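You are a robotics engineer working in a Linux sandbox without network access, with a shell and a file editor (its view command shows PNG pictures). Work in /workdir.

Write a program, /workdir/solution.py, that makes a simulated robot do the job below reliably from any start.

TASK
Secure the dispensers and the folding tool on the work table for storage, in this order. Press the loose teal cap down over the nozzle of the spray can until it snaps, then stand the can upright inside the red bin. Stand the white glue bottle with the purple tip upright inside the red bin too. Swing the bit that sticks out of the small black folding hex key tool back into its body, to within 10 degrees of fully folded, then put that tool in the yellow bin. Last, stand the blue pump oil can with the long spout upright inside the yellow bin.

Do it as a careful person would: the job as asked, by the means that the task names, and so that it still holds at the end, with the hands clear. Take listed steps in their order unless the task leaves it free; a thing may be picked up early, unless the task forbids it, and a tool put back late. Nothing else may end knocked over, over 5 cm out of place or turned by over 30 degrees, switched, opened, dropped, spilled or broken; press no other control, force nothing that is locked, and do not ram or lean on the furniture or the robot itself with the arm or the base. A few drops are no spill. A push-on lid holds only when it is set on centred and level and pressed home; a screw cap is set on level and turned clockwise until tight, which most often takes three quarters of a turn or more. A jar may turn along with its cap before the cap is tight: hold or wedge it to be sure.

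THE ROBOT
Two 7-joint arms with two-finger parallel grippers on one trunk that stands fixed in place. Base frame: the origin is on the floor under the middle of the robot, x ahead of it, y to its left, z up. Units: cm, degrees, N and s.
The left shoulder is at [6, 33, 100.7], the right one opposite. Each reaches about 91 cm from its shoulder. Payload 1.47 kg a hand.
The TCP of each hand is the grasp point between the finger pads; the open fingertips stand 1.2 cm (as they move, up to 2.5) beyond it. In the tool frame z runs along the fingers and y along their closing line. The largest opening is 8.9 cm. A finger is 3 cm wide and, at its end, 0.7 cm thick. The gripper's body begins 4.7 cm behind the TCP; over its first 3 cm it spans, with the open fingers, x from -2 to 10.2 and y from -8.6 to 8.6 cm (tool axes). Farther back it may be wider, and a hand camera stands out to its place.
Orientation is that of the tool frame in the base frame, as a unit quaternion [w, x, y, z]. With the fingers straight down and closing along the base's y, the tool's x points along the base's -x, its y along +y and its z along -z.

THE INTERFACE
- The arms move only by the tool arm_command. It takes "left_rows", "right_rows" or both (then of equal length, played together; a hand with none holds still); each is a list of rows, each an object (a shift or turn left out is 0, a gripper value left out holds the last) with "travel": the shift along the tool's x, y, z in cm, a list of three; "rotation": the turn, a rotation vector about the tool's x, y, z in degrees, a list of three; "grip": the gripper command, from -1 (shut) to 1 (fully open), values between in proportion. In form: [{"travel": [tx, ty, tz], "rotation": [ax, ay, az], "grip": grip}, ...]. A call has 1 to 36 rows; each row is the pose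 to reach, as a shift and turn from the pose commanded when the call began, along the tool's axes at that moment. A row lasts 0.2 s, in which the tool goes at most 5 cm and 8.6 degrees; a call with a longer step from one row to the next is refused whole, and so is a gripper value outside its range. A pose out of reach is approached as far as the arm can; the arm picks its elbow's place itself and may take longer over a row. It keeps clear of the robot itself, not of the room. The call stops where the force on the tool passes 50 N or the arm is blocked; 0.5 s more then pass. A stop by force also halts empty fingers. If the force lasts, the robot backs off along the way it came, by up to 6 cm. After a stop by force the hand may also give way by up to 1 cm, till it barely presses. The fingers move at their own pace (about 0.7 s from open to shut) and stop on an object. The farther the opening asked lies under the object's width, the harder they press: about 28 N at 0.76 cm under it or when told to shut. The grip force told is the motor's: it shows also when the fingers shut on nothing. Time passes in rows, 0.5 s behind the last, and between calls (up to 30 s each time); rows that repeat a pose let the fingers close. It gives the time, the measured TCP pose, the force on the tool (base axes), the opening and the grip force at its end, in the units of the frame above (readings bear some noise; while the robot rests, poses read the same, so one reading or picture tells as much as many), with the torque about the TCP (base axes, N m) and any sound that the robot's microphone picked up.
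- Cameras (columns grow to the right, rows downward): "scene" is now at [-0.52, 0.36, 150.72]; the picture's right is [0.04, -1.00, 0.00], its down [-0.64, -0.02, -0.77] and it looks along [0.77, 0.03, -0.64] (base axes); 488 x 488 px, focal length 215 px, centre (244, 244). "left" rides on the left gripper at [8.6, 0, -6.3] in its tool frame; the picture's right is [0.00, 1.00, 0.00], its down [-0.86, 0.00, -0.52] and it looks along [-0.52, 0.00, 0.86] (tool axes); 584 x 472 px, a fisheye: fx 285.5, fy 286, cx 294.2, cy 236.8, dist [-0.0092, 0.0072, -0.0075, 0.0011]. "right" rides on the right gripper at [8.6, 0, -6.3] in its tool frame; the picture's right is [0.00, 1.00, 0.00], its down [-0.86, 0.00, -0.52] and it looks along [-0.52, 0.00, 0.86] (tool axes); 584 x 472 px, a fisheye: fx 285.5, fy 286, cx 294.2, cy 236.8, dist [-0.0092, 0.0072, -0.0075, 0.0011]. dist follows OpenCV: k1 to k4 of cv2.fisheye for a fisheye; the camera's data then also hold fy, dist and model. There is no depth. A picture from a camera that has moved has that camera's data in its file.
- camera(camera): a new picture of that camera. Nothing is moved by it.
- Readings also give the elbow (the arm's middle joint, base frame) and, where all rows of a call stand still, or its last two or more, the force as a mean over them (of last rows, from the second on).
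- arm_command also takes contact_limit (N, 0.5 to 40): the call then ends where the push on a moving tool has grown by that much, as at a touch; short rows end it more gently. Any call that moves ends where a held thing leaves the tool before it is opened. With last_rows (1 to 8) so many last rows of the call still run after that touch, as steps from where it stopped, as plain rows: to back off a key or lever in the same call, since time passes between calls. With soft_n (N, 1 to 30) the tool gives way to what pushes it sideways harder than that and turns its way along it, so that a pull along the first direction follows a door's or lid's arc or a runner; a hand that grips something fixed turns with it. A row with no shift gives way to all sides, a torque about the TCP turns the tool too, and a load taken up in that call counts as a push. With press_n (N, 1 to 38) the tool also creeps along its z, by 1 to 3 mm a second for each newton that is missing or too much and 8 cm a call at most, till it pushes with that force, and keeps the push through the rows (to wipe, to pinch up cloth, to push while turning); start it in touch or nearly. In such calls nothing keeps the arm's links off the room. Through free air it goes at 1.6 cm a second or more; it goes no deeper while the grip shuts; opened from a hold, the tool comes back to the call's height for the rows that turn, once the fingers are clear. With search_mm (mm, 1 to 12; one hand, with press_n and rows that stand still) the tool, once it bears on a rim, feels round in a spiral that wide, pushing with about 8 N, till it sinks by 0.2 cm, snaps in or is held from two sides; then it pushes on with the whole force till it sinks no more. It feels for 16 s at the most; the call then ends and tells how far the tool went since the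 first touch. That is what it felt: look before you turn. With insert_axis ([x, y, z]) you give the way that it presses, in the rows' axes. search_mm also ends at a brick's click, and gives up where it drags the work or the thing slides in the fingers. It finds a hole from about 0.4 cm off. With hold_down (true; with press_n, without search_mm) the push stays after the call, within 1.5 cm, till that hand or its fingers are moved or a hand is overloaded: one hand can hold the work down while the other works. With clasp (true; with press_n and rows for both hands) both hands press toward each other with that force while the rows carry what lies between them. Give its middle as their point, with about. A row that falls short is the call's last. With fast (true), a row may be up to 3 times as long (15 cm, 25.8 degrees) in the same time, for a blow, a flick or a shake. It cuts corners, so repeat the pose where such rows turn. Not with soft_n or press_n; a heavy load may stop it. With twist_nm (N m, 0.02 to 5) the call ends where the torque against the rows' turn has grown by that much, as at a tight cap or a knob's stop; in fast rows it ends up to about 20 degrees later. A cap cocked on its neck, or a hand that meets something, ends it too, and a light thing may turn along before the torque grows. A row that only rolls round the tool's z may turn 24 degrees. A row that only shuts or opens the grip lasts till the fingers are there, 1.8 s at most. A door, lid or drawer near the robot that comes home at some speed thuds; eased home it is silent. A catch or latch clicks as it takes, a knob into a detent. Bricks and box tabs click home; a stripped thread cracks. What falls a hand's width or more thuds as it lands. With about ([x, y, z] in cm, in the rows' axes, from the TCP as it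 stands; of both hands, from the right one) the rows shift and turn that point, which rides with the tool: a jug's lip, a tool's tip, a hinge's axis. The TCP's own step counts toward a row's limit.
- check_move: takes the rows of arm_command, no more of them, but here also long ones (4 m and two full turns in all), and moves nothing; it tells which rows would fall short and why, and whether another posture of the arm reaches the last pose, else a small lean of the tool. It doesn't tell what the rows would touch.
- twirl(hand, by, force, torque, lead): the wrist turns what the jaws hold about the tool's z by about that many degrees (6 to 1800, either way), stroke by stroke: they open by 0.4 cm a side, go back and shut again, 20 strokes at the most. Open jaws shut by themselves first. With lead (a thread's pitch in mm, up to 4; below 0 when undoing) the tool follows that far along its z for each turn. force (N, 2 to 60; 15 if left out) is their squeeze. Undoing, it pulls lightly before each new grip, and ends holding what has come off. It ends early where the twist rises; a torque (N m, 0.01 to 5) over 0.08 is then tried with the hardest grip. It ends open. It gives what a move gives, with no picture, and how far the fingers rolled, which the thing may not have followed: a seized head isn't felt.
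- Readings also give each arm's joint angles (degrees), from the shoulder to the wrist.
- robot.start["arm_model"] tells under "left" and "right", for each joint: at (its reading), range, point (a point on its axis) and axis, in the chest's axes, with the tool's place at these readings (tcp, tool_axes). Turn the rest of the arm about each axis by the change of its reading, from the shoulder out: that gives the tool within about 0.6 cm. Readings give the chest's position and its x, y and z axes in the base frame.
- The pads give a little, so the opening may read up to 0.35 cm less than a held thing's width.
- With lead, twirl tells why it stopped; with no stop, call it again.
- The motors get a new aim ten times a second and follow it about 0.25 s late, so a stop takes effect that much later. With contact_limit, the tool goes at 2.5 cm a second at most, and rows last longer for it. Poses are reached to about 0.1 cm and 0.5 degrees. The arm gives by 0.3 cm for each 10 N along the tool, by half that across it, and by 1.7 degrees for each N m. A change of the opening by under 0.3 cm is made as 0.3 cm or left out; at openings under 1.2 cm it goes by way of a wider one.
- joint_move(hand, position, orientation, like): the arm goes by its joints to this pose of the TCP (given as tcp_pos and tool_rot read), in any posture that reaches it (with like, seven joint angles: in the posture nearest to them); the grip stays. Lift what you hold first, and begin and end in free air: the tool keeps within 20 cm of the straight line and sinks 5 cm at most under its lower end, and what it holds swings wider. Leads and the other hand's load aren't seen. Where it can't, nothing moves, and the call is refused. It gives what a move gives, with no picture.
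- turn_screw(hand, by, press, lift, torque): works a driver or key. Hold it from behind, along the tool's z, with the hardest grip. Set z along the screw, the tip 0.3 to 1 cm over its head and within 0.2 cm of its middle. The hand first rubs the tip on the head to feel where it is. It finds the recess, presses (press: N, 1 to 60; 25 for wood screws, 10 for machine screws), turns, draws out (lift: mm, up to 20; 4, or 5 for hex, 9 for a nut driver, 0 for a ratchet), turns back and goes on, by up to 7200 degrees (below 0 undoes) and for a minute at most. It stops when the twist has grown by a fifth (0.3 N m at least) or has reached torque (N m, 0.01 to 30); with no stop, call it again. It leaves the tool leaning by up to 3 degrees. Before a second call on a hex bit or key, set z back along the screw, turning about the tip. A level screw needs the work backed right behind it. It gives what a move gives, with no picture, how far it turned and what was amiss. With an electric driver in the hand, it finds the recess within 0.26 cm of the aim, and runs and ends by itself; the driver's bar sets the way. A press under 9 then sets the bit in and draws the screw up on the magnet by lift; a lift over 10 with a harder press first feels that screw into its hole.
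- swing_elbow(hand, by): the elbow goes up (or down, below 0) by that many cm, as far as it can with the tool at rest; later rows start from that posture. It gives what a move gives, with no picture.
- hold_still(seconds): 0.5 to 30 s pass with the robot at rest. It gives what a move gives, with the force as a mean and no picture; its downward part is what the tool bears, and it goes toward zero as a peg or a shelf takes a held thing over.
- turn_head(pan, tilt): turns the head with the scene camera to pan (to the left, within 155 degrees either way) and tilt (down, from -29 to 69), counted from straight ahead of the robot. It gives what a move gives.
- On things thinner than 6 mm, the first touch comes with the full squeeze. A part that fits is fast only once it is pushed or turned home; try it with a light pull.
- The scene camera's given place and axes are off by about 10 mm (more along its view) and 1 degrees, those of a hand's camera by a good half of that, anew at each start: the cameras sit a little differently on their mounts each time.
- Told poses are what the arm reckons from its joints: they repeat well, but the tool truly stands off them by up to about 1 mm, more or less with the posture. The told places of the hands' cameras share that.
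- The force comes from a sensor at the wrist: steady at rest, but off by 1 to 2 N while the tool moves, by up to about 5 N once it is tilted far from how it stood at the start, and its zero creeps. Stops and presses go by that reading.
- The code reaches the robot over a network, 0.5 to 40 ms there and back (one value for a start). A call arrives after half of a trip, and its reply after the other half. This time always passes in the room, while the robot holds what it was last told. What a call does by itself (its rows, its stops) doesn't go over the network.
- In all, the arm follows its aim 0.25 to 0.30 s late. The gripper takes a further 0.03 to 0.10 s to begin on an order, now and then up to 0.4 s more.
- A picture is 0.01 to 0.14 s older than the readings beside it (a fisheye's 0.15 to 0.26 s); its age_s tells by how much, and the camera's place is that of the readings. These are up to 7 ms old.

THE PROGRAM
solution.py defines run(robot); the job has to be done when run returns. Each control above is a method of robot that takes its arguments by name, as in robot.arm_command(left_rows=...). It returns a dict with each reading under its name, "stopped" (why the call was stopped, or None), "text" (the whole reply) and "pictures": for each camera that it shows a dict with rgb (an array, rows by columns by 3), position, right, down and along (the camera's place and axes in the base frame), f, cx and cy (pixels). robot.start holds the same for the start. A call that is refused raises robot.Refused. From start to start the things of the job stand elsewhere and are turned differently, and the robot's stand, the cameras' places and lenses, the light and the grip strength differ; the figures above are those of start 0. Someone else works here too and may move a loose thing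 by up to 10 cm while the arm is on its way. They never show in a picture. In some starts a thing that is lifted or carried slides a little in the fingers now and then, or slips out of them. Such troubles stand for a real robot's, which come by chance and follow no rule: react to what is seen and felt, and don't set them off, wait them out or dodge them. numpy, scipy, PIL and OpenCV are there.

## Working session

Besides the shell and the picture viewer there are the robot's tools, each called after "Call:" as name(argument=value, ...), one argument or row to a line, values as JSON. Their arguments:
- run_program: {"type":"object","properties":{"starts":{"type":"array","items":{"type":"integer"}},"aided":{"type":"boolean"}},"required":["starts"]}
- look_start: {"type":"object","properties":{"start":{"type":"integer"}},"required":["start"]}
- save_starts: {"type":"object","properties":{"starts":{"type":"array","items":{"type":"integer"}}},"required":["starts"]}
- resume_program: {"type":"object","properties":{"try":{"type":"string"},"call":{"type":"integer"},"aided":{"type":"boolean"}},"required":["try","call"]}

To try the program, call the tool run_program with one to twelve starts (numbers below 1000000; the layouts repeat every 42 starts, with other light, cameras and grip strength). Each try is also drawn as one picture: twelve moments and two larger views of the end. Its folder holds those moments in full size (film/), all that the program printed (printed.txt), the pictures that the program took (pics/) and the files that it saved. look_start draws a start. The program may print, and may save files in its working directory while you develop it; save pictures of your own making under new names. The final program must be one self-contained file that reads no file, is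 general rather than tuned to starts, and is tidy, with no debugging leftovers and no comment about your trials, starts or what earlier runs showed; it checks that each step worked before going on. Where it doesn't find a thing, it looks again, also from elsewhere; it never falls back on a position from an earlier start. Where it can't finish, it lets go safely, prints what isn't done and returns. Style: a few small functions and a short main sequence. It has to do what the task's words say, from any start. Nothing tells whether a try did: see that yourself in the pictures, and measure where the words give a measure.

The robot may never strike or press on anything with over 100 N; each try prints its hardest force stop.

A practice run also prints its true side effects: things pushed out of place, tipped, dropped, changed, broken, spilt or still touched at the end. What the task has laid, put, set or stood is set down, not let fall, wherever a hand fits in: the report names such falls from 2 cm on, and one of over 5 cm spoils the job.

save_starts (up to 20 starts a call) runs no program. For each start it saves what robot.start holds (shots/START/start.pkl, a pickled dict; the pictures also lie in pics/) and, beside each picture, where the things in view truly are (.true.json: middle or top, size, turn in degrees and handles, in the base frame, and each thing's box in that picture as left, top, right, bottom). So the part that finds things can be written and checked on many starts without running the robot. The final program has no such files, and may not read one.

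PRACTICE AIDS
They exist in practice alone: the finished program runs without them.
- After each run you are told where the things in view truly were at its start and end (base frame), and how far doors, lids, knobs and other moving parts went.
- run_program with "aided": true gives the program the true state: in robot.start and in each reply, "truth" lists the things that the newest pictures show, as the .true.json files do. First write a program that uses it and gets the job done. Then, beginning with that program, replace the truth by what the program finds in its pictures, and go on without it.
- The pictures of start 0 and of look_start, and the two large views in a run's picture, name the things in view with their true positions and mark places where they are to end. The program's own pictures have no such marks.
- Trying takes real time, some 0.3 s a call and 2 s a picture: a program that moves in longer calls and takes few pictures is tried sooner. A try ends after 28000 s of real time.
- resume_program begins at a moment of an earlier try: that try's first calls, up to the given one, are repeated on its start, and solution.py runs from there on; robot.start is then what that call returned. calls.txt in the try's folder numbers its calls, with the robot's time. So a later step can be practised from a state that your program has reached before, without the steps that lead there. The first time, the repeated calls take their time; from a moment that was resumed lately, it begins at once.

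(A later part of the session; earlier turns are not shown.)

```bash
cd /workdir; cat src/c_hand.py src/d_arm.py src/e_rig.py
```

```text
def finger_reach(opening):
    """How far the fingertips stand beyond the TCP; they swing out as they shut."""
    return np.sqrt(5.5 ** 2 - (opening / 2 - .9) ** 2) - 3.0


def hand_parts(opening):
    """The hand as convex parts of eight corners each, in the tool frame; the fingers come first."""
    def level(x0, x1, y0, y1, z):
        return [(x0, y0, z), (x0, y1, z), (x1, y0, z), (x1, y1, z)]

    pad, tip, knee = opening / 2, finger_reach(opening), 5.6 + opening / 3
    finger = [level(-1.5, 1.5, pad, pad + .75, tip) + level(-1.5, 1.5, pad, pad + 1.6, tip - 1.6),
              level(-1.5, 1.5, pad, pad + 1.6, tip - 1.6) + level(-1.5, 1.5, pad, pad + 1.8, tip - 4.6),
              level(-1.2, 1.2, pad, pad + 1.8, tip - 4.6) + level(-1.2, 1.2, 2, knee, tip - 7.2)]
    body = [level(-2.6, 2.7, -5, 5, -4.6) + level(-3, 3.2, -5.3, 5.3, -9.5),
            level(-3, 3.2, -5.3, 5.3, -9.5) + level(-3.8, 3.8, -4.4, 4.4, -15),
            level(-1.2, 1.2, -knee, knee, tip - 7.2) + level(-1.2, 1.2, -5.5, 5.5, -9.5),
            level(-6, -3, -2, 2, -8.1) + level(-6, -3, -2, 2, -12),
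            level(8.8, 10, -1.8, 1.8, -6.2) + level(6.7, 11.4, -1.8, 1.8, -9.3),
            level(3, 10, -1.5, 1.5, -10.1) + level(3, 8, -1.5, 1.5, -12.5),
            level(-4.5, 4.5, -4.5, 4.5, -15) + level(-5.5, 5.5, -5.5, 5.5, -28)]
    return np.concatenate([finger, np.array(finger) * [1, -1, 1], body])


@functools.cache
def hand_points(opening):
    """Points on the hand's skin, close enough together to test for collisions."""
    skin = []
    for part in hand_parts(opening):
        grid = part.reshape(2, 2, 2, 3)
        for axis in range(3):
            near, far = grid.take(0, axis), grid.take(1, axis)
            grid = np.linspace(near, far, 2 + int(abs(far - near).max() / 1.2), axis=axis)
        skin += [grid.take([0, -1], axis).reshape(-1, 3) for axis in range(3)]
    return np.unique(np.vstack(skin).round(2), axis=0)


class Arm:
    """The kinematics of one arm, held with its elbow up."""

    def __init__(self, start, hand):
        model = start['arm_model'][hand]
        chest, tool = shift(*start['chest position']), shift(*model['tcp'])
        chest[:3, :3] = np.transpose(start['chest axes'])
        tool[:3, :3] = Rotation.from_matrix(np.transpose(model['tool_axes'])).as_matrix()
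        self.at, self.tool = np.array(model['at']), chest @ tool
        self.points = place(chest, model['point'])
        self.axes = np.array(model['axis']) @ chest[:3, :3].T
        self.sign = np.sign(self.points[0, 1])

    def azimuth(self, pose):
        offset = pose[..., :3, 3] - self.points[0]
        return np.degrees(np.arctan2(offset[..., 1], offset[..., 0]))

    def forward(self, joints):
        """Tool poses and Jacobians for a stack of joint angles."""
        pose, points, axes = np.tile(np.eye(4), (len(joints), 1, 1)), [], []
        for point, axis, angles in zip(self.points, self.axes, (joints - self.at).T):
            points.append(place(pose, [point])[:, 0])
            axes.append(pose[:, :3, :3] @ axis)
            step = np.tile(np.eye(4), (len(joints), 1, 1))
            step[:, :3, :3] = Rotation.from_rotvec(np.outer(angles, axis), degrees=True).as_matrix()
            step[:, :3, 3] = point - step[:, :3, :3] @ point
            pose = pose @ step
        pose = pose @ self.tool
        swing = np.cross(axes, pose[:, :3, 3] - np.array(points)) / 30
        return pose, np.concatenate([swing, axes], 2).transpose(1, 2, 0)

    def solve(self, poses):
        """Joint angles for a stack of poses, and their margin to stops and singular postures."""
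        joints = np.tile([0., 20, 0, 100, 0, 70, 0], (len(poses), 1))
        joints[:, 0] = self.azimuth(poses) * self.axes[0, 2]
        for _ in range(24):
            now, jacobian = self.forward(joints)
            jacobian[:, :, 2] = 0
            twist = Rotation.from_matrix(poses[:, :3, :3] @ now[:, :3, :3].transpose(0, 2, 1))
            error = np.c_[(poses - now)[:, :3, 3] / 30, twist.as_rotvec()]
            normal = jacobian.transpose(0, 2, 1) @ jacobian + 1e-3 * np.eye(7)
            step = np.linalg.solve(normal, jacobian.transpose(0, 2, 1) @ error[..., None])[..., 0]
            joints += np.degrees(step) / np.maximum(1, 2.5 * abs(step).max(1, keepdims=True))
        joints = (joints + 180) % 360 - 180
        j = joints.T
        margin = np.min([j[1] + 70, j[3] - 30, 160 - j[3], 110 - abs(j[4]), j[5] - 10, 150 - j[5],
                         172 - abs(j[6]), 2 * (22 + self.sign * poses[:, 1, 3])], 0)
        return joints, np.where(np.linalg.norm(error, axis=1) < .005, margin, -99)


# ---------------------------------------------------------------- moving

def between(a, b, fractions):
    """Poses on the straight way from a to b."""
    twist = Rotation.from_matrix(a[:3, :3].T @ b[:3, :3]).as_rotvec(degrees=True)
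    return [shift(*(b - a)[:3, 3] * f) @ a @ turn(*twist * f) for f in fractions]


def angle(a, b):
    return np.degrees(Rotation.from_matrix(a[:3, :3].T @ b[:3, :3]).magnitude())


def path(poses, step):
    """Poses along the straight ways between poses, at most step cm and 1.7 step degrees apart."""
    dense = []
    for a, b in zip(poses, poses[1:]):
        count = int(max(apart(a, b), angle(a, b) / 1.7) / step) + 1
        dense += between(a, b, np.arange(1, count + 1) / count)
    return dense


class Hand:
    """One arm with its gripper and its camera."""

    def __init__(self, robot, side):
        self.robot, self.side, self.arm = robot, side, Arm(robot.start, side)
        self.mount, self.heard = np.zeros(6), ''
        self.load = None    # the name of what the hand holds, and its grasp
        self.read(robot.start)

    def read(self, reply):
        w, *xyz = reply[self.side + '_tool_rot']
        self.pose = shift(*reply[self.side + '_tcp_pos'])
        self.pose[:3, :3] = Rotation.from_quat([*xyz, w]).as_matrix()
        self.opening, self.reply = reply[self.side + '_grip_width'], reply
        self.force = np.array(reply[self.side + '_ft_force'])
        self.heard += reply['text'].partition('heard:')[2]
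        return reply['stopped']

    def command(self, rows, **options):
        return self.read(self.robot.arm_command(**{self.side + '_rows': rows}, **options))

    def glide(self, *poses, step=4.0, **options):
        """Go along straight ways through the poses; gives the reason if the arm was stopped."""
        dense = path([self.pose, *poses], step)
        for first in range(0, len(dense), 36):
            steps = np.linalg.inv(self.pose) @ dense[first:first + 36]
            twists = Rotation.from_matrix(steps[:, :3, :3]).as_rotvec(degrees=True)
            stopped = self.command([{'travel': pose[:3, 3].tolist(), 'rotation': twist.tolist()}
                                    for pose, twist in zip(steps, twists)], **options)
            if stopped:
                return stopped

    def swing(self, pose):
        """Go by the joints to a pose in free air."""
        *xyz, w = Rotation.from_matrix(pose[:3, :3]).as_quat()
        return self.read(self.robot.joint_move(
            hand=self.side, position=pose[:3, 3].tolist(), orientation=[w, *xyz],
            like=self.arm.solve(pose[None])[0][0].tolist()))

    def grip(self, opening):
        self.command([{'grip': float(np.clip(opening / 8.89 * 2 - 1, -1, 1))}])

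    def rest(self):
        self.read(self.robot.hold_still(seconds=.5))

    def look(self, hidden=None):
        self.rest()
        picture = self.robot.camera(camera=self.side)['pictures'][self.side]
        return View(picture, self.mount, self.opening, hidden)
```

```bash
cd /workdir; cat src/f_plan.py src/g_bench.py
```

```text
# ---------------------------------------------------------------- planning

# The room a thing takes, as upright rounded boxes: x, y, half length, half width, radius, top.
WALLS = [(0, 7.4, 11.5, .4, 0, 12.6), (0, -7.4, 11.5, .4, 0, 12.6), (-11.2, 0, .8, 7.4, 0, 12.6),
         (11.5, 0, .4, 7.4, 0, 6.8), (11.5, 6.6, .4, 1, 0, 12.6), (11.5, -6.6, .4, 1, 0, 12.6)]
SOLIDS = {
    'cap': [(0, 0, 0, 0, 3.3, 4.6)],
    'can': [(0, 0, 0, 0, 3.35, 16.2)],
    'capped can': [(0, 0, 0, 0, 3.35, 17.6)],
    'glue': [(0, 0, 0, 0, 3.4, 12.5), (0, 0, 0, 0, 1.5, 17.5)],
    'tool': [(0, 0, 4.1, 2.1, 0, 2.3)],
    'oil can': [(0, 0, 0, 0, 3.9, 9), (3, 0, 3, 0, .8, 13.2), (-6, 0, 6, 0, .6, 18.7)],
    'red bin': WALLS + [(-8.3, 0, 0, 4, 1.7, 1.5)],
    'yellow bin': WALLS,
}
# The points of a carried thing that may meet something.
BULK = {
    'cap': lathe((3.3, 0), (3.3, 4.6)),
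    'can': lathe((3.35, 0), (2, 0), (3.35, 13), (1, 16.2)),
    'capped can': lathe((3.35, 0), (2, 0), (3.35, 17.6)),
    'glue': lathe((3.4, 0), (2, 0), (3.4, 12), (1, 17.5)),
    'tool': np.mgrid[-4.1:4.1:9j, -2.05:2.05:5j, 0:2.2:2j].reshape(3, -1).T,
    'oil can': np.vstack([lathe((3.9, 0), (2.5, 0), (3.9, 7)), SPOUT - [0, 0, .4],
                          block((.2, .7, 2.4), (.2, .7, 12)) + [6.5, 0, 0]]),
}
HOVER = 6.5     # a hand comes down straight from so far above a grasp
CLEAR = 27      # so far above the table a hand is over everything

Grasp = namedtuple('Grasp', 'pose width cost')


def grasp_at(x, lowest, heading, tilt, width, cost=0.0):
    """A grasp whose fingertips come down to the height lowest."""
    drop = finger_reach(width) * np.cos(np.radians(tilt)) + 1.5 * np.sin(np.radians(tilt))
    return Grasp(shift(x, 0, lowest + drop) @ pointing(heading, tilt), width, cost + tilt / 200)


GRASPS = {
    'cap': [grasp_at(0, 1, 0, tilt, 6.5) for tilt in (0, 15, 30, 45)],
    'can': [grasp_at(0, 10.3, 0, tilt, 6.6) for tilt in (0, 20)],
    'capped can': [grasp_at(0, lowest, 0, tilt, 6.6)
                   for lowest, tilt in ((11.6, 0), (11.9, 15), (12.3, 30), (12.6, 40))],
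    'glue': [grasp_at(0, 12.9, 0, tilt, 3) for tilt in (0, 15, 30, 45)],
    'tool': [grasp_at(x, .4, heading, tilt, 4.1)
             for x, heading in ((.7, 0), (-.7, 180)) for tilt in (0, 10, 20, 30)],
    'oil can': [grasp_at(-1.5, 14, 0, tilt, .9) for tilt in (0, 15, 30)]
    + [grasp_at(-1.5, 14, 180, tilt, .9) for tilt in (0, 15, 30, 45)]
    + [grasp_at(.5, 9.55, 180, tilt, 3.9, .6) for tilt in (35, 50)],
}
PRESSES = [Grasp(shift(z=17.7) @ pointing(0, tilt) @ shift(min(tilt, 1.5), 0, -finger_reach(0)), 0, tilt / 100)
           for tilt in (0, 15, 30, 45)]


def options(pairs):
    """A stack of poses and their costs."""
    poses, costs = zip(*pairs)
    return np.array(poses), np.array(costs, float)


def stances(name, pose):
    """Poses as which a thing may be taken: it is round, or it rights itself between the pads."""
    if name in ('tool', 'oil can'):
        return options((pose @ turn(z=yaw), abs(yaw) / 15) for yaw in (0, -8, 8, -16, 16, -24, 24))
    return options((pose @ turn(z=yaw), 0) for yaw in range(0, 360, 10))


def slots(name, pose):
    """Poses for a thing on or in its target; they leave room for the thing that follows."""
    if name == 'cap':
        return stances(name, pose @ shift(z=CAP_SEAT))
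    floor = pose @ shift(z=BIN_FLOOR)
    if name == 'tool':
        return options((floor @ shift(x, y, 4.1 * np.sin(np.radians(abs(dip)))) @ turn(z=yaw) @ turn(y=dip),
                        abs(dip) / 40 - abs(x) / 15)
                       for x in (-4, 4.5, 5.5) for y in (-1.8, -.9, 0, .9, 1.8)
                       for yaw in range(0, 360, 15) for dip in (-10, 0, 10))
    if name == 'oil can':
        pairs = [(shift(x, y) @ turn(z=yaw)) for x in (-5.5, -4.5, -3.5, 3.5, 4.5, 5.5, 6.3)
                 for y in (-1.5, 0, 1.5) for yaw in range(0, 360, 12)]
        return options((floor @ spot, max(0, *abs(place(spot, SPOUT)[-1, :2]) - [11, 6.8]) / 5) for spot in pairs)
    xs = (6.2, 6.8) if name == 'capped can' else (-2.4, -1.7)
    return options((floor @ shift(x, y) @ turn(z=yaw), abs(y) / 20)
                   for x in xs for y in (-2, 0, 2) for yaw in range(0, 360, 15))


def room(points, things, wall):
    """For each row of points, how far it stays from the things and the wall (3 cm at most)."""
    gaps = np.minimum(points[..., 1] - wall, 3)
    for name, pose in things.items():
        near = (points[..., 2] < pose[2, 3] + 22) & (abs(points[..., 0] - pose[0, 3]) < 17) \
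            & (abs(points[..., 1] - pose[1, 3]) < 17)
        x, y, z = place(np.linalg.inv(pose), points[near]).T
        for at_x, at_y, length, width, radius, top in SOLIDS[name]:
            aside = np.hypot(np.maximum(abs(x - at_x) - length, 0), np.maximum(abs(y - at_y) - width, 0))
            gaps[near] = np.minimum(gaps[near], np.maximum(aside - radius, z - top))
    return gaps.min(-1)


def choose(arm, choices, grasp, skin, things, wall):
    """The best of a thing's poses for this grasp, as (merit, pose of the hand), or None."""
    poses, costs = choices[0] @ grasp.pose, choices[1] + grasp.cost
    margin = np.full(len(poses), 20.)
    for rise in (HOVER, 0):
        margin = np.minimum(margin, arm.solve(shift(z=rise) @ poses)[1])
        poses, costs, margin = poses[margin > 0], costs[margin > 0], margin[margin > 0]
        if not len(poses):
            return None
    points = place(poses, skin).astype(np.float32)
    gaps = room(points, things, wall)
    beyond = np.maximum(points[..., 0].max(1) - poses[:, 0, 3] - 6, 0)
    merits = 2 * np.sqrt(np.clip(gaps, 0, 2)) + margin / 25 - beyond / 25 - costs
    best = np.argmax(np.where(gaps > .35, merits, -99))
    return (merits[best], poses[best]) if gaps[best] > .35 else None


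def skin_of(name, grasp, opening):
    """The points of a hand and of the thing that it carries."""
    return np.vstack([hand_points(opening), place(np.linalg.inv(grasp.pose), BULK[name])])


def column(arm, pose, top):
    """Poses from a pose up to the height top, drawn in or out as far as the arm needs."""
    heights = np.linspace(0, top - pose[2, 3], 2 + int(abs(top - pose[2, 3]) / 4))[1:]
    bearing = np.radians(arm.azimuth(pose))
    pulls = sorted(np.arange(-15, 26), key=abs)
    poses = np.array([[shift(-pull * np.cos(bearing), -pull * np.sin(bearing), height) @ pose
                       for pull in pulls] for height in heights])
    margins = arm.solve(poses.reshape(-1, 4, 4))[1].reshape(len(heights), -1)
    needed = np.minimum(np.minimum(heights - HOVER, 6)[:, None], margins.max(1, keepdims=True))
    return [row[np.argmax(fine)] for row, fine in zip(poses, margins >= needed)]


def arc(arm, a, b):
    """Poses from a to b that turn about the upright the way round that the wrist allows."""
    def heading(pose):
        return (yaw_of(pose @ turn(z=90)) + 90 - arm.azimuth(pose) + 180) % 360 - 180 + arm.azimuth(pose)

    swing, fractions = heading(b) - heading(a), np.linspace(0, 1, 13)[1:]
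    unturned = between(a, spun(b, -swing), fractions)
    return [spun(pose, swing * f) for pose, f in zip(unturned, fractions)]


def spun(pose, yaw):
    """A pose turned about the upright through its own origin."""
    return shift(*pose[:3, 3]) @ turn(z=yaw) @ shift(*-pose[:3, 3]) @ pose


# ---------------------------------------------------------------- the work table

# Poses of the left hand for an overview: position, heading and tilt. The right one mirrors them.
OVERVIEW = [((54, 12, 107), -45, 15), ((58, 14, 106), -30, 50), ((62, 28, 106), 45, 10),
            ((56, 44, 107), 35, 42), ((48, 33, 112), 0, 25)]
WHOLE_TABLE = (15, 105, -75, 70)
SEEN = .3       # the share of its outline that must show for a thing to count as found


class Bench:
    """The two hands and what is known of the table before them."""

    def __init__(self, robot):
        self.hands = Hand(robot, 'left'), Hand(robot, 'right')
        self.things, self.height, self.wall, self.free = {}, None, None, None

    def other(self, hand):
        return self.hands[hand is self.hands[0]]

    def park(self, hand):
        pose = shift(36, 42 * hand.arm.sign, 112) @ pointing(15 * hand.arm.sign, 5)
        if apart(hand.pose, pose) > 2:
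            hand.swing(pose)

    def overview(self, hand):
        self.park(self.other(hand))
        views = []
        for (x, y, z), heading, tilt in OVERVIEW:
            hand.swing(shift(x, y * hand.arm.sign, z) @ pointing(heading * hand.arm.sign, tilt))
            views.append(hand.look())
        return views

    def survey(self):
        """Calibrate the cameras, measure the table and get a first idea of where things are."""
        for hand in self.hands:
            hand.glide(shift(z=max(0, 112 - hand.pose[2, 3])) @ hand.pose)
        views, points = [], []
        for hand in self.hands:
            own = self.overview(hand)
            hand.mount, seen = calibrate(own)
            views, points = views + own, points + [seen]
        self.height = table_height(np.vstack(points))
        for name in ('red bin', 'yellow bin', 'oil can', 'glue', 'cap', 'can', 'tool'):
            self.things[name] = recognise(name, views, self.height, WHOLE_TABLE, self.taken(name))[0]
        self.measure_top(views)

    def measure_top(self, views):
        """Find the wall beyond the table's right edge, and the spots that are free of clutter."""
        x, y = np.mgrid[10:110., -90:80.]
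        bare = share(views, 'wood', np.dstack([x, y, 0 * x + self.height])) > .35
        top = cv2.morphologyEx(bare.astype(np.uint8), cv2.MORPH_OPEN, np.ones((7, 7), np.uint8))
        _, labels, sizes, _ = cv2.connectedComponentsWithStats(top)
        top = labels == 1 + np.argmax(sizes[1:, cv2.CC_STAT_AREA])
        self.wall = np.percentile([row[on].min() for row, on in zip(y, top) if on.any()], 20) - 7
        for pose in self.taken(None):
            bare |= np.hypot(x - pose[0, 3], y - pose[1, 3]) < 5
        free = cv2.erode(bare.astype(np.uint8), cv2.getStructuringElement(cv2.MORPH_ELLIPSE, (13, 13)))
        self.free = np.dstack([x, y])[::3, ::3][free[::3, ::3] > 0]

    def taken(self, name):
        """The poses of the small things other than this one."""
        return [pose for other, pose in self.things.items() if other != name and 'bin' not in other]

    def without(self, *names):
        return {name: pose for name, pose in self.things.items() if name not in names}

    def spot(self, name, views, radius):
        """A thing's pose if the views show it within a radius of where it was, else None."""
        x, y, z = self.things[name][:3, 3]
        area = x - radius, x + radius, y - radius, y + radius
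        pose, quality = recognise(name, views, z, area, [] if 'bin' in name else self.taken(name),
                                  self.things[name])
        return pose if quality > SEEN else None

    def note(self, name, pose):
        """Take down a thing's new pose; what is in a bin goes along with it."""
        motion = pose @ np.linalg.inv(self.things[name])
        if 'bin' in name and angle(pose, self.things[name]) < 90:
            for other in [other for other in self.things if self.inside(other, name)]:
                self.things[other] = upright(other, motion @ self.things[other])
        self.things[name] = pose

    def inside(self, name, container):
        x, y, _ = (np.linalg.inv(self.things[container]) @ self.things[name])[:3, 3]
        return name != container and abs(x) < 10 and abs(y) < 6

    def views_over(self, pose, hand, aside):
        """Two views down on a place, taken so far to either side of it."""
        self.park(self.other(hand))
        views = []
        for side in (aside, -aside):
            over = shift(*pose[:2, 3], self.height + CLEAR) @ turn(z=hand.arm.azimuth(pose))
            poses = np.array([over @ shift(-back, side) @ pointing(0, tilt)
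                              for back in (3, 9, 15, -4, 22) for tilt in (28, 15, 42, 0)])
            poses[:, 1, 3] = np.maximum(poses[:, 1, 3], self.wall + 11)
            hand.swing(poses[np.argmax(np.minimum(hand.arm.solve(poses)[1], 8))])
            views.append(hand.look())
        return views

    def locate(self, name):
        """Find a thing anew: where it was, from farther apart, then anywhere on the table."""
        hand = self.hands[int(self.things[name][1, 3] < -2)]
        pose = self.spot(name, self.views_over(self.things[name], hand, 6), 15)
        if pose is None:
            pose = self.spot(name, self.views_over(self.things[name], hand, 12), 25)
        if pose is None:
            pose = self.spot(name, self.overview(self.other(hand)) + self.overview(hand), 70)
        if pose is None:
            raise Trouble(f'the {name} cannot be found')
        self.note(name, pose)


def upright(name, pose):
    return shift(*pose[:3, 3]) @ turn(z=0 if name in ROUND else yaw_of(pose))
```

```bash
cd /workdir; cat src/h_job.py; cat dev/log.py
```

```text
# ---------------------------------------------------------------- picking and placing

class Lost(Trouble):
    """A hand does not hold what it should."""


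def spare_spots(bench, name):
    """Poses on the free table between the arms, where either hand can take a thing over."""
    costs = np.hypot(*(bench.free - [48, 8]).T) / 15
    clear = room(np.array([[[x, y, bench.height + 1]] for x, y in bench.free]), bench.without(name), bench.wall)
    best = np.argsort(costs + 9 * (clear < 3))[:30]
    return options((shift(*bench.free[k], bench.height) @ turn(z=yaw), costs[k])
                   for k in best for yaw in range(0, 360, 30))


def goals(bench, name, home):
    """Poses for a thing at its home or on a spare spot, and the things to keep clear of there."""
    if not home:
        return spare_spots(bench, name), bench.without(name)
    return slots(name, bench.things[TARGETS[name]]), bench.without(name, 'can' * (name == 'cap'))


def plan(bench, name, home):
    """The hand, the grasp and the hand's pose with which a thing can be taken to a goal, or None."""
    choices, around = goals(bench, name, home)
    plans = []
    for hand, grasp in itertools.product(bench.hands, GRASPS[name]):
        start = choose(hand.arm, stances(name, bench.things[name]), grasp, hand_points(grasp.width + 2),
                       bench.without(name), bench.wall)
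        end = start and choose(hand.arm, choices, grasp, skin_of(name, grasp, grasp.width + 1),
                               around, bench.wall)
        if end:
            plans.append((start[0] + end[0], hand, grasp, start[1]))
    return max(plans, key=lambda found: found[0])[1:] if plans else None


def come_over(bench, hand, pose, opening):
    """Bring an empty hand from above to hover over a pose."""
    bench.park(bench.other(hand))
    way = column(hand.arm, shift(z=HOVER) @ pose, bench.height + CLEAR)[::-1]
    hand.swing(way[0])
    hand.grip(opening)
    hand.glide(*way, shift(z=HOVER) @ pose, step=2.5)


def withdraw(bench, hand, pose):
    """Take a hand straight up from a pose and on to where it is over everything."""
    hover = shift(z=HOVER) @ pose
    hand.glide(hover, *column(hand.arm, hover, bench.height + CLEAR), step=2)


def aim(bench, hand, name, pose):
    """Look at a thing from close by and shift a pose with it; None if it has been moved away."""
    was, now = bench.things[name], bench.spot(name, [hand.look()], 12)
    if now is None or apart(was, now) > 1.5 or angle(was, now) > 12:
        return None
    bench.things[name] = now
    return shift(*(now - was)[:3, 3]) @ pose if name in ROUND else now @ np.linalg.inv(was) @ pose


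def pick(bench, name, hand, grasp, pose):
    """Grip a thing and lift it a little."""
    come_over(bench, hand, pose, grasp.width + 2)
    aimed = aim(bench, hand, name, pose)
    if aimed is None or hand.glide(shift(z=HOVER) @ aimed) or hand.glide(aimed, step=1, contact_limit=5):
        withdraw(bench, hand, pose if aimed is None else aimed)
        raise Lost(f'the {name} is not where it was seen')
    hand.grip(grasp.width - .5 if name == 'cap' else 0)
    hand.load = name, grasp
    check_hold(bench, hand)
    hand.glide(shift(z=3) @ aimed, step=1)
    check_hold(bench, hand)


def check_hold(bench, hand):
    """Make sure that the fingers are still on the thing; else take the hand away."""
    name, grasp = hand.load
    if not -.45 < hand.opening - grasp.width < .6:
        x, y = (hand.pose @ np.linalg.inv(grasp.pose))[:2, 3]
        bench.things[name][:2, 3] = x, y
        hand.grip(grasp.width + 1)
        hand.load = None
        withdraw(bench, hand, hand.pose)
        raise Lost(f'the {name} is not in the fingers')


def carry(bench, hand, pose):
    """Carry the load to hover over a pose of the hand, no higher than the way there needs."""
    name, grasp = hand.load
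    skin, hover = skin_of(name, grasp, grasp.width), shift(z=HOVER) @ pose
    for top in max(hand.pose[2, 3], hover[2, 3]) + np.arange(.1, 25, 2):
        up, down = column(hand.arm, hand.pose, top), column(hand.arm, hover, top)[::-1]
        across = arc(hand.arm, up[-1], down[0])
        if room(place(np.array(path(across, 1.5)), skin), bench.without(name), -200).min() > 2:
            break
    stopped = hand.glide(*up, *across, *down, hover, step=2.5)
    check_hold(bench, hand)
    if stopped:
        raise Trouble(f'the arm was stopped while it carried the {name}')


def best_goal(bench, hand, home):
    name, grasp = hand.load
    choices, around = goals(bench, name, home)
    nearness = np.array([angle(hand.pose, pose @ grasp.pose) for pose in choices[0]]) / 1500
    found = choose(hand.arm, (choices[0], choices[1] + nearness), grasp,
                   skin_of(name, grasp, grasp.width + 1), around, bench.wall)
    return found and found[1]


def set_down(bench, hand, pose):
    """Lower the load till it rests and let go; gives False if something is in its way."""
    name, grasp = hand.load
    if not hand.glide(shift(z=2) @ pose, step=1, contact_limit=6):
        hand.glide(shift(z=-1.5) @ pose, step=.25, contact_limit=3)
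    check_hold(bench, hand)
    if hand.pose[2, 3] - pose[2, 3] > 3:
        hand.glide(shift(z=4) @ hand.pose, step=1)
        return False
    bench.things[name] = upright(name, pose @ np.linalg.inv(grasp.pose))
    hand.grip(grasp.width + 1)
    hand.load = None
    withdraw(bench, hand, pose)
    return True


def put(bench, hand, home):
    """Put the load at its home if the hand can, else on a spare spot; gives which it was."""
    name, grasp = hand.load
    for _ in range(4):
        pose = best_goal(bench, hand, home)
        if pose is None and home:
            return put(bench, hand, False)
        if pose is None:
            break
        carry(bench, hand, shift(z=RIM * (home and name != 'cap')) @ pose)
        if home and not follow_target(bench, hand):
            continue
        pose = best_goal(bench, hand, home)
        if pose is not None and not hand.glide(shift(z=hand.pose[2, 3] - pose[2, 3]) @ pose):
            if set_down(bench, hand, pose):
                return home
    raise Trouble(f'there is no way to put the {name} down')


RIM = 8


def follow_target(bench, hand):
    """Look past the load at its target; gives whether that still stands where it stood."""
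    name, grasp = hand.load
    target = TARGETS[name]
    view = hand.look(place(np.linalg.inv(grasp.pose), BULK[name]) if name != 'oil can' else None)
    was, now = bench.things[target], bench.spot(target, [view], 13)
    if now is None or apart(was, now) < .8:
        return True
    bench.note(target, now)
    return False


def deliver(bench, name, on_the_way=None):
    """Take a thing to its home, by way of a spare spot where one grasp will not do."""
    for _ in range(6):
        bench.locate(TARGETS[name])
        bench.locate(name)
        direct = plan(bench, name, True)
        found = direct or plan(bench, name, False)
        if found is None:
            raise Trouble(f'no hand can get at the {name}')
        try:
            pick(bench, name, *found)
            if direct and on_the_way:
                on_the_way(bench, found[0])
            if put(bench, found[0], bool(direct)):
                return
        except Lost:
            continue
    raise Trouble(f'the {name} could not be put in its place')


# ---------------------------------------------------------------- the steps of the job

def come_to_cap(bench, grasps, yaws, opening):
    """Hover over the cap on the can; gives the hand and the pose to go down to."""
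    choices = options((bench.things['capped can'] @ turn(z=yaw), 0) for yaw in yaws)
    plans = [(*found, hand) for hand, grasp in itertools.product(bench.hands, grasps)
             if (found := choose(hand.arm, choices, grasp, hand_points(opening),
                                 bench.without('capped can'), bench.wall))]
    if not plans:
        raise Trouble('no hand can get at the cap')
    _, pose, hand = max(plans, key=lambda found: found[0])
    come_over(bench, hand, pose, opening)
    aimed = aim(bench, hand, 'capped can', pose)
    if aimed is None:
        withdraw(bench, hand, pose)
        raise Lost('the can is not where it was seen')
    hand.glide(shift(z=HOVER) @ aimed)
    return hand, aimed


def press_cap(bench):
    """Press on the cap with shut fingers; gives whether it snapped."""
    hand, pose = come_to_cap(bench, PRESSES, range(0, 360, 15), 0)
    hand.heard = ''
    hand.glide(shift(z=1.5) @ pose)
    for force in (18, 28):
        if 'snap' not in hand.heard:
            hand.glide(shift(z=-3) @ pose, step=.15, contact_limit=force)
    withdraw(bench, hand, pose)
    return 'snap' in hand.heard


def centre_cap(bench, heading):
    """Line the cap up with the can by closing the fingers lightly on both."""
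    yaws = [heading + side + yaw for side in (0, 180) for yaw in range(-30, 31, 15)]
    hand, pose = come_to_cap(bench, GRASPS['capped can'], yaws, 8.8)
    if not hand.glide(pose, step=1, contact_limit=5):
        hand.grip(6)
        hand.grip(8.8)
    withdraw(bench, hand, pose)


def cap_can(bench):
    deliver(bench, 'cap')
    del bench.things['cap']
    bench.things['capped can'] = bench.things.pop('can')
    for attempt in range(5):
        try:
            bench.locate('capped can')
            if attempt:
                centre_cap(bench, 90 * attempt + 45)
            if press_cap(bench):
                return
        except Lost:
            continue
    raise Trouble('the cap does not snap')


def fingertip(ahead, up, rise):
    """The pushing hand in the tool's frame, its tips at this place from the hinge."""
    return shift(*HINGE) @ shift(ahead, 0, up) @ turn(y=rise - 90) @ turn(z=180) @ shift(z=-finger_reach(0))


SWEEP = np.array([fingertip(*tip) for tip in (
    (8, 3.4, 25), (3.2, 3.4, 25), (3.2, 0, 25), (2.9, -1.3, 27), (2.3, -2.3, 30), (1.2, -3, 35),
    (0, -3.2, 40), (-1.8, -3.1, 50), (-3.6, -2.7, 60))])


def folding_pose(bench, holder):
    """Where in the air both hands are at ease with the tool."""
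    sign, grasp = holder.arm.sign, holder.load[1]
    frames = np.array([shift(x, 0, bench.height + 42) @ pointing(sign * heading, tilt) @ turn(z=roll)
                       for x in (45, 52) for heading in range(-130, -49, 20)
                       for tilt in range(30, 91, 15) for roll in range(0, 360, 30)])
    frames = frames @ np.linalg.inv(grasp.pose)
    margins = [holder.arm.solve(frames @ grasp.pose)[1]]
    for pose in SWEEP[0], SWEEP[-1], shift(z=-5) @ SWEEP[-1]:
        margins += [bench.other(holder).arm.solve(frames @ pose)[1],
                    2 * (place(frames @ pose, hand_parts(0).reshape(-1, 3))[..., 2].min(1) - bench.height - 22)]
    return frames[np.argmax(np.min(margins, 0))]


def fold(bench, holder):
    """Sweep the bit round into the body with the other hand's shut fingertips."""
    pusher, grasp = bench.other(holder), holder.load[1]
    frame = folding_pose(bench, holder)
    withdraw(bench, holder, holder.pose)
    lifted = holder.pose
    holder.swing(frame @ grasp.pose)
    check_hold(bench, holder)
    pusher.grip(0)
    pusher.swing(frame @ shift(6, 0, -3) @ SWEEP[0])
    pusher.look()
    pusher.glide(*frame @ SWEEP, step=.7, contact_limit=8)
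    pusher.glide(frame @ shift(z=3) @ SWEEP[-1], step=.2, contact_limit=4)
    print('DEPTH', (np.linalg.inv(frame) @ pusher.pose @ np.linalg.inv(SWEEP[-1]))[:3, 3])
    pusher.glide(frame @ shift(z=-5) @ SWEEP[-1], frame @ shift(10, 0, -7) @ SWEEP[-3], frame @ shift(6, 0, -3) @ SWEEP[0])
    pusher.look()
    pusher.grip(9)
    bench.park(pusher)
    holder.swing(shift(45, 20 * holder.arm.sign, bench.height + CLEAR + 3) @ turn(z=yaw_of(np.linalg.inv(grasp.pose) @ pointing(0, 0))) @ shift(*-grasp.pose[:3, 3]) @ grasp.pose)
    check_hold(bench, holder)


def stow(bench, name, on_the_way=None):
    deliver(bench, name, on_the_way)
    bench.locate(name)
    if not bench.inside(name, TARGETS[name]):
        raise Trouble(f'the {name} is not in the {TARGETS[name]}')


def run(robot):
    bench = Bench(robot)
    steps = [('finding the things', Bench.survey),
             ('capping the spray can', cap_can),
             ('standing the can in the red bin', lambda bench: stow(bench, 'capped can')),
             ('standing the glue in the red bin', lambda bench: stow(bench, 'glue')),
             ('folding the tool and putting it in the yellow bin', lambda bench: stow(bench, 'tool', fold)),
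             ('standing the oil can in the yellow bin', lambda bench: stow(bench, 'oil can'))]
    for done, (_, step) in enumerate(steps):
        try:
            step(bench)
        except (Trouble, robot.Refused) as trouble:
            print(f'Stopped: {trouble}. Not done:', '; '.join(what for what, _ in steps[done:]))
            return
    for hand in bench.hands:
        bench.park(hand)
# development logging, wrapped round the program's functions
import pickle,time,traceback
np.set_printoptions(precision=2,suppress=True,linewidth=150)
LOG=open('log.txt','w'); TRUTH={}; REC=[]; NOW=[0]; CALLS=[0]
def lg(*a):
    print(f'[{CALLS[0]} {NOW[0]:.0f}s]',*a,file=LOG,flush=True)
def tname(t):
    n=t['name']
    if n=='parts bin': return 'yellow bin' if t['centre'][1]>20 else 'red bin'
    return {'lid':'cap','contact cleaner can':'can','glue bottle':'glue','oil can':'oil can','folding hex key tool':'tool'}.get(n)
def tpose(n):
    t=TRUTH.get('can' if n=='capped can' else n)
    if not t: return None
    P=shift(*t['centre'][:2],t['foot_top_z'][0])@turn(z=t['yaw'])
    return P@{'oil can':shift(2.9),'tool':turn(z=90),'red bin':turn(z=-90),'yellow bin':turn(z=-90)}.get(n,np.eye(4))
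class Spy:
    def __init__(s,r): s.r=r; s.start=r.start; s.Refused=r.Refused; s.note(r.start,'start')
    def note(s,o,k):
        NOW[0]=o.get('time_s',NOW[0])
        for t in o.get('truth') or []:
            if t['name'].startswith('fold-out'): TRUTH['bit']=t
            if 'centre' in t and 'size' in t and tname(t): TRUTH[tname(t)]=t
        st=o.get('stopped'); hd=o['text'].partition('heard:')[2].strip()
        if st and 'changed by as much' not in st or hd: lg('  !!',k,st and st[:150],hd)
        for w in ('short','out of reach'):
            if w in o['text']: lg('  !! text',[l for l in o['text'].split('\n') if w in l][0][:200]); break
    def __getattr__(s,k):
        def f(**kw):
            try: o=getattr(s.r,k)(**kw)
            except s.r.Refused as e: CALLS[0]+=1; lg('  !! refused',k,str(e)[:300]); raise
            CALLS[0]+=1; s.note(o,k); return o
        return f
_View=View.__init__
def _vi(s,picture,mount,opening,load=None):
    _View(s,picture,mount,opening,load); s.args=(picture,np.array(mount),opening,load); s.call=CALLS[0]
View.__init__=_vi
_rem=View.remount
def _rm(s,m): _rem(s,m); s.mount=np.array(m)
View.remount=_rm
_rec=recognise
def recognise(name,views,height,area,taken,expected=None):
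    p,q=_rec(name,views,height,area,taken,expected); T=tpose(name); e=''
    if T is not None: e=f"err {(p-T)[:2,3]}"+('' if name in ROUND else f" {(yaw_of(p)-yaw_of(T)+180)%360-180:.1f}")+f" ttilt {TRUTH['can' if name=='capped can' else name]['tilt']}"
    f='' if name in ROUND else f"face {facing(name,p,views):.2f}/{facing(name,p@turn(z=180),views):.2f} yaw {yaw_of(p):.0f} tilt {np.degrees(np.arccos(min(1,p[2,2]))):.0f}"
    lg(f'  see {name} n{len(views)} q {q:.2f} {p[:3,3]}',f,'' if expected is None else f'moved {apart(p,expected):.1f}',e)
    REC.append(dict(name=name,calls=[v.call for v in views],height=height,area=area,taken=taken,expected=expected,true=T,truth=dict(TRUTH),pose=p,q=q))
    for v in views: VIEWS[v.call]=(v.args[0],v.mount,*v.args[2:])
    return p,q
VIEWS={}
def wrap(name,fmt=None):
    f=globals()[name]
    def g(*a,**k):
        t=time.process_time()
        try: r=f(*a,**k)
        except Exception as e:
            lg(name,'raised',repr(e)); raise
        lg(name,fmt(r,*a) if fmt else '',f'({time.process_time()-t:.0f}s)'); return r
    globals()[name]=g
def hs(h): return f"{h.side[0]} {h.pose[:3,3]} w {h.opening} F {h.force} q {np.round(h.reply[h.side+'_joint angles']).astype(int)}"
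def gi(n,g): return [k for k,x in enumerate(GRASPS[n]) if x.pose is g.pose]
wrap('plan',lambda r,b,n,home:f"{n} home={home} "+(f"{r[0].side} grasp {gi(n,r[1])} gap {room(place(r[2],hand_points(r[1].width+2))[None],b.without(n),b.wall)[0]:.1f}" if r else 'NONE'))
wrap('pick',lambda r,b,n,h,*a:hs(h)); wrap('carry',lambda r,b,h,*a:hs(h)); wrap('set_down',lambda r,b,h,*a:f'{r} {hs(h)}')
wrap('press_cap',lambda r,*a:str(r)); wrap('fold',lambda r,*a:str(TRUTH.get('bit',{}).get('now')))
_ch=check_hold
def check_hold(b,h):
    n,g=h.load; T=tpose(n)
    lg('  hold',n,h.side[0],'w',h.opening,'F',h.force,'z',round(h.pose[2,3]-g.pose[2,3]-b.height,2))
    return _ch(b,h)
_sv=Bench.survey
def _s(b):
    _sv(b); lg('height',round(b.height,2),'wall',b.wall,'free',len(b.free),[h.mount for h in b.hands])
Bench.survey=_s
_run=run
def run(robot):
    t=time.time()
    try: _run(Spy(robot))
    except Exception: traceback.print_exc(file=LOG); LOG.flush(); raise
    finally:
        lg('real',round(time.time()-t)); pickle.dump((REC,VIEWS),open('rec.pkl','wb'))
```

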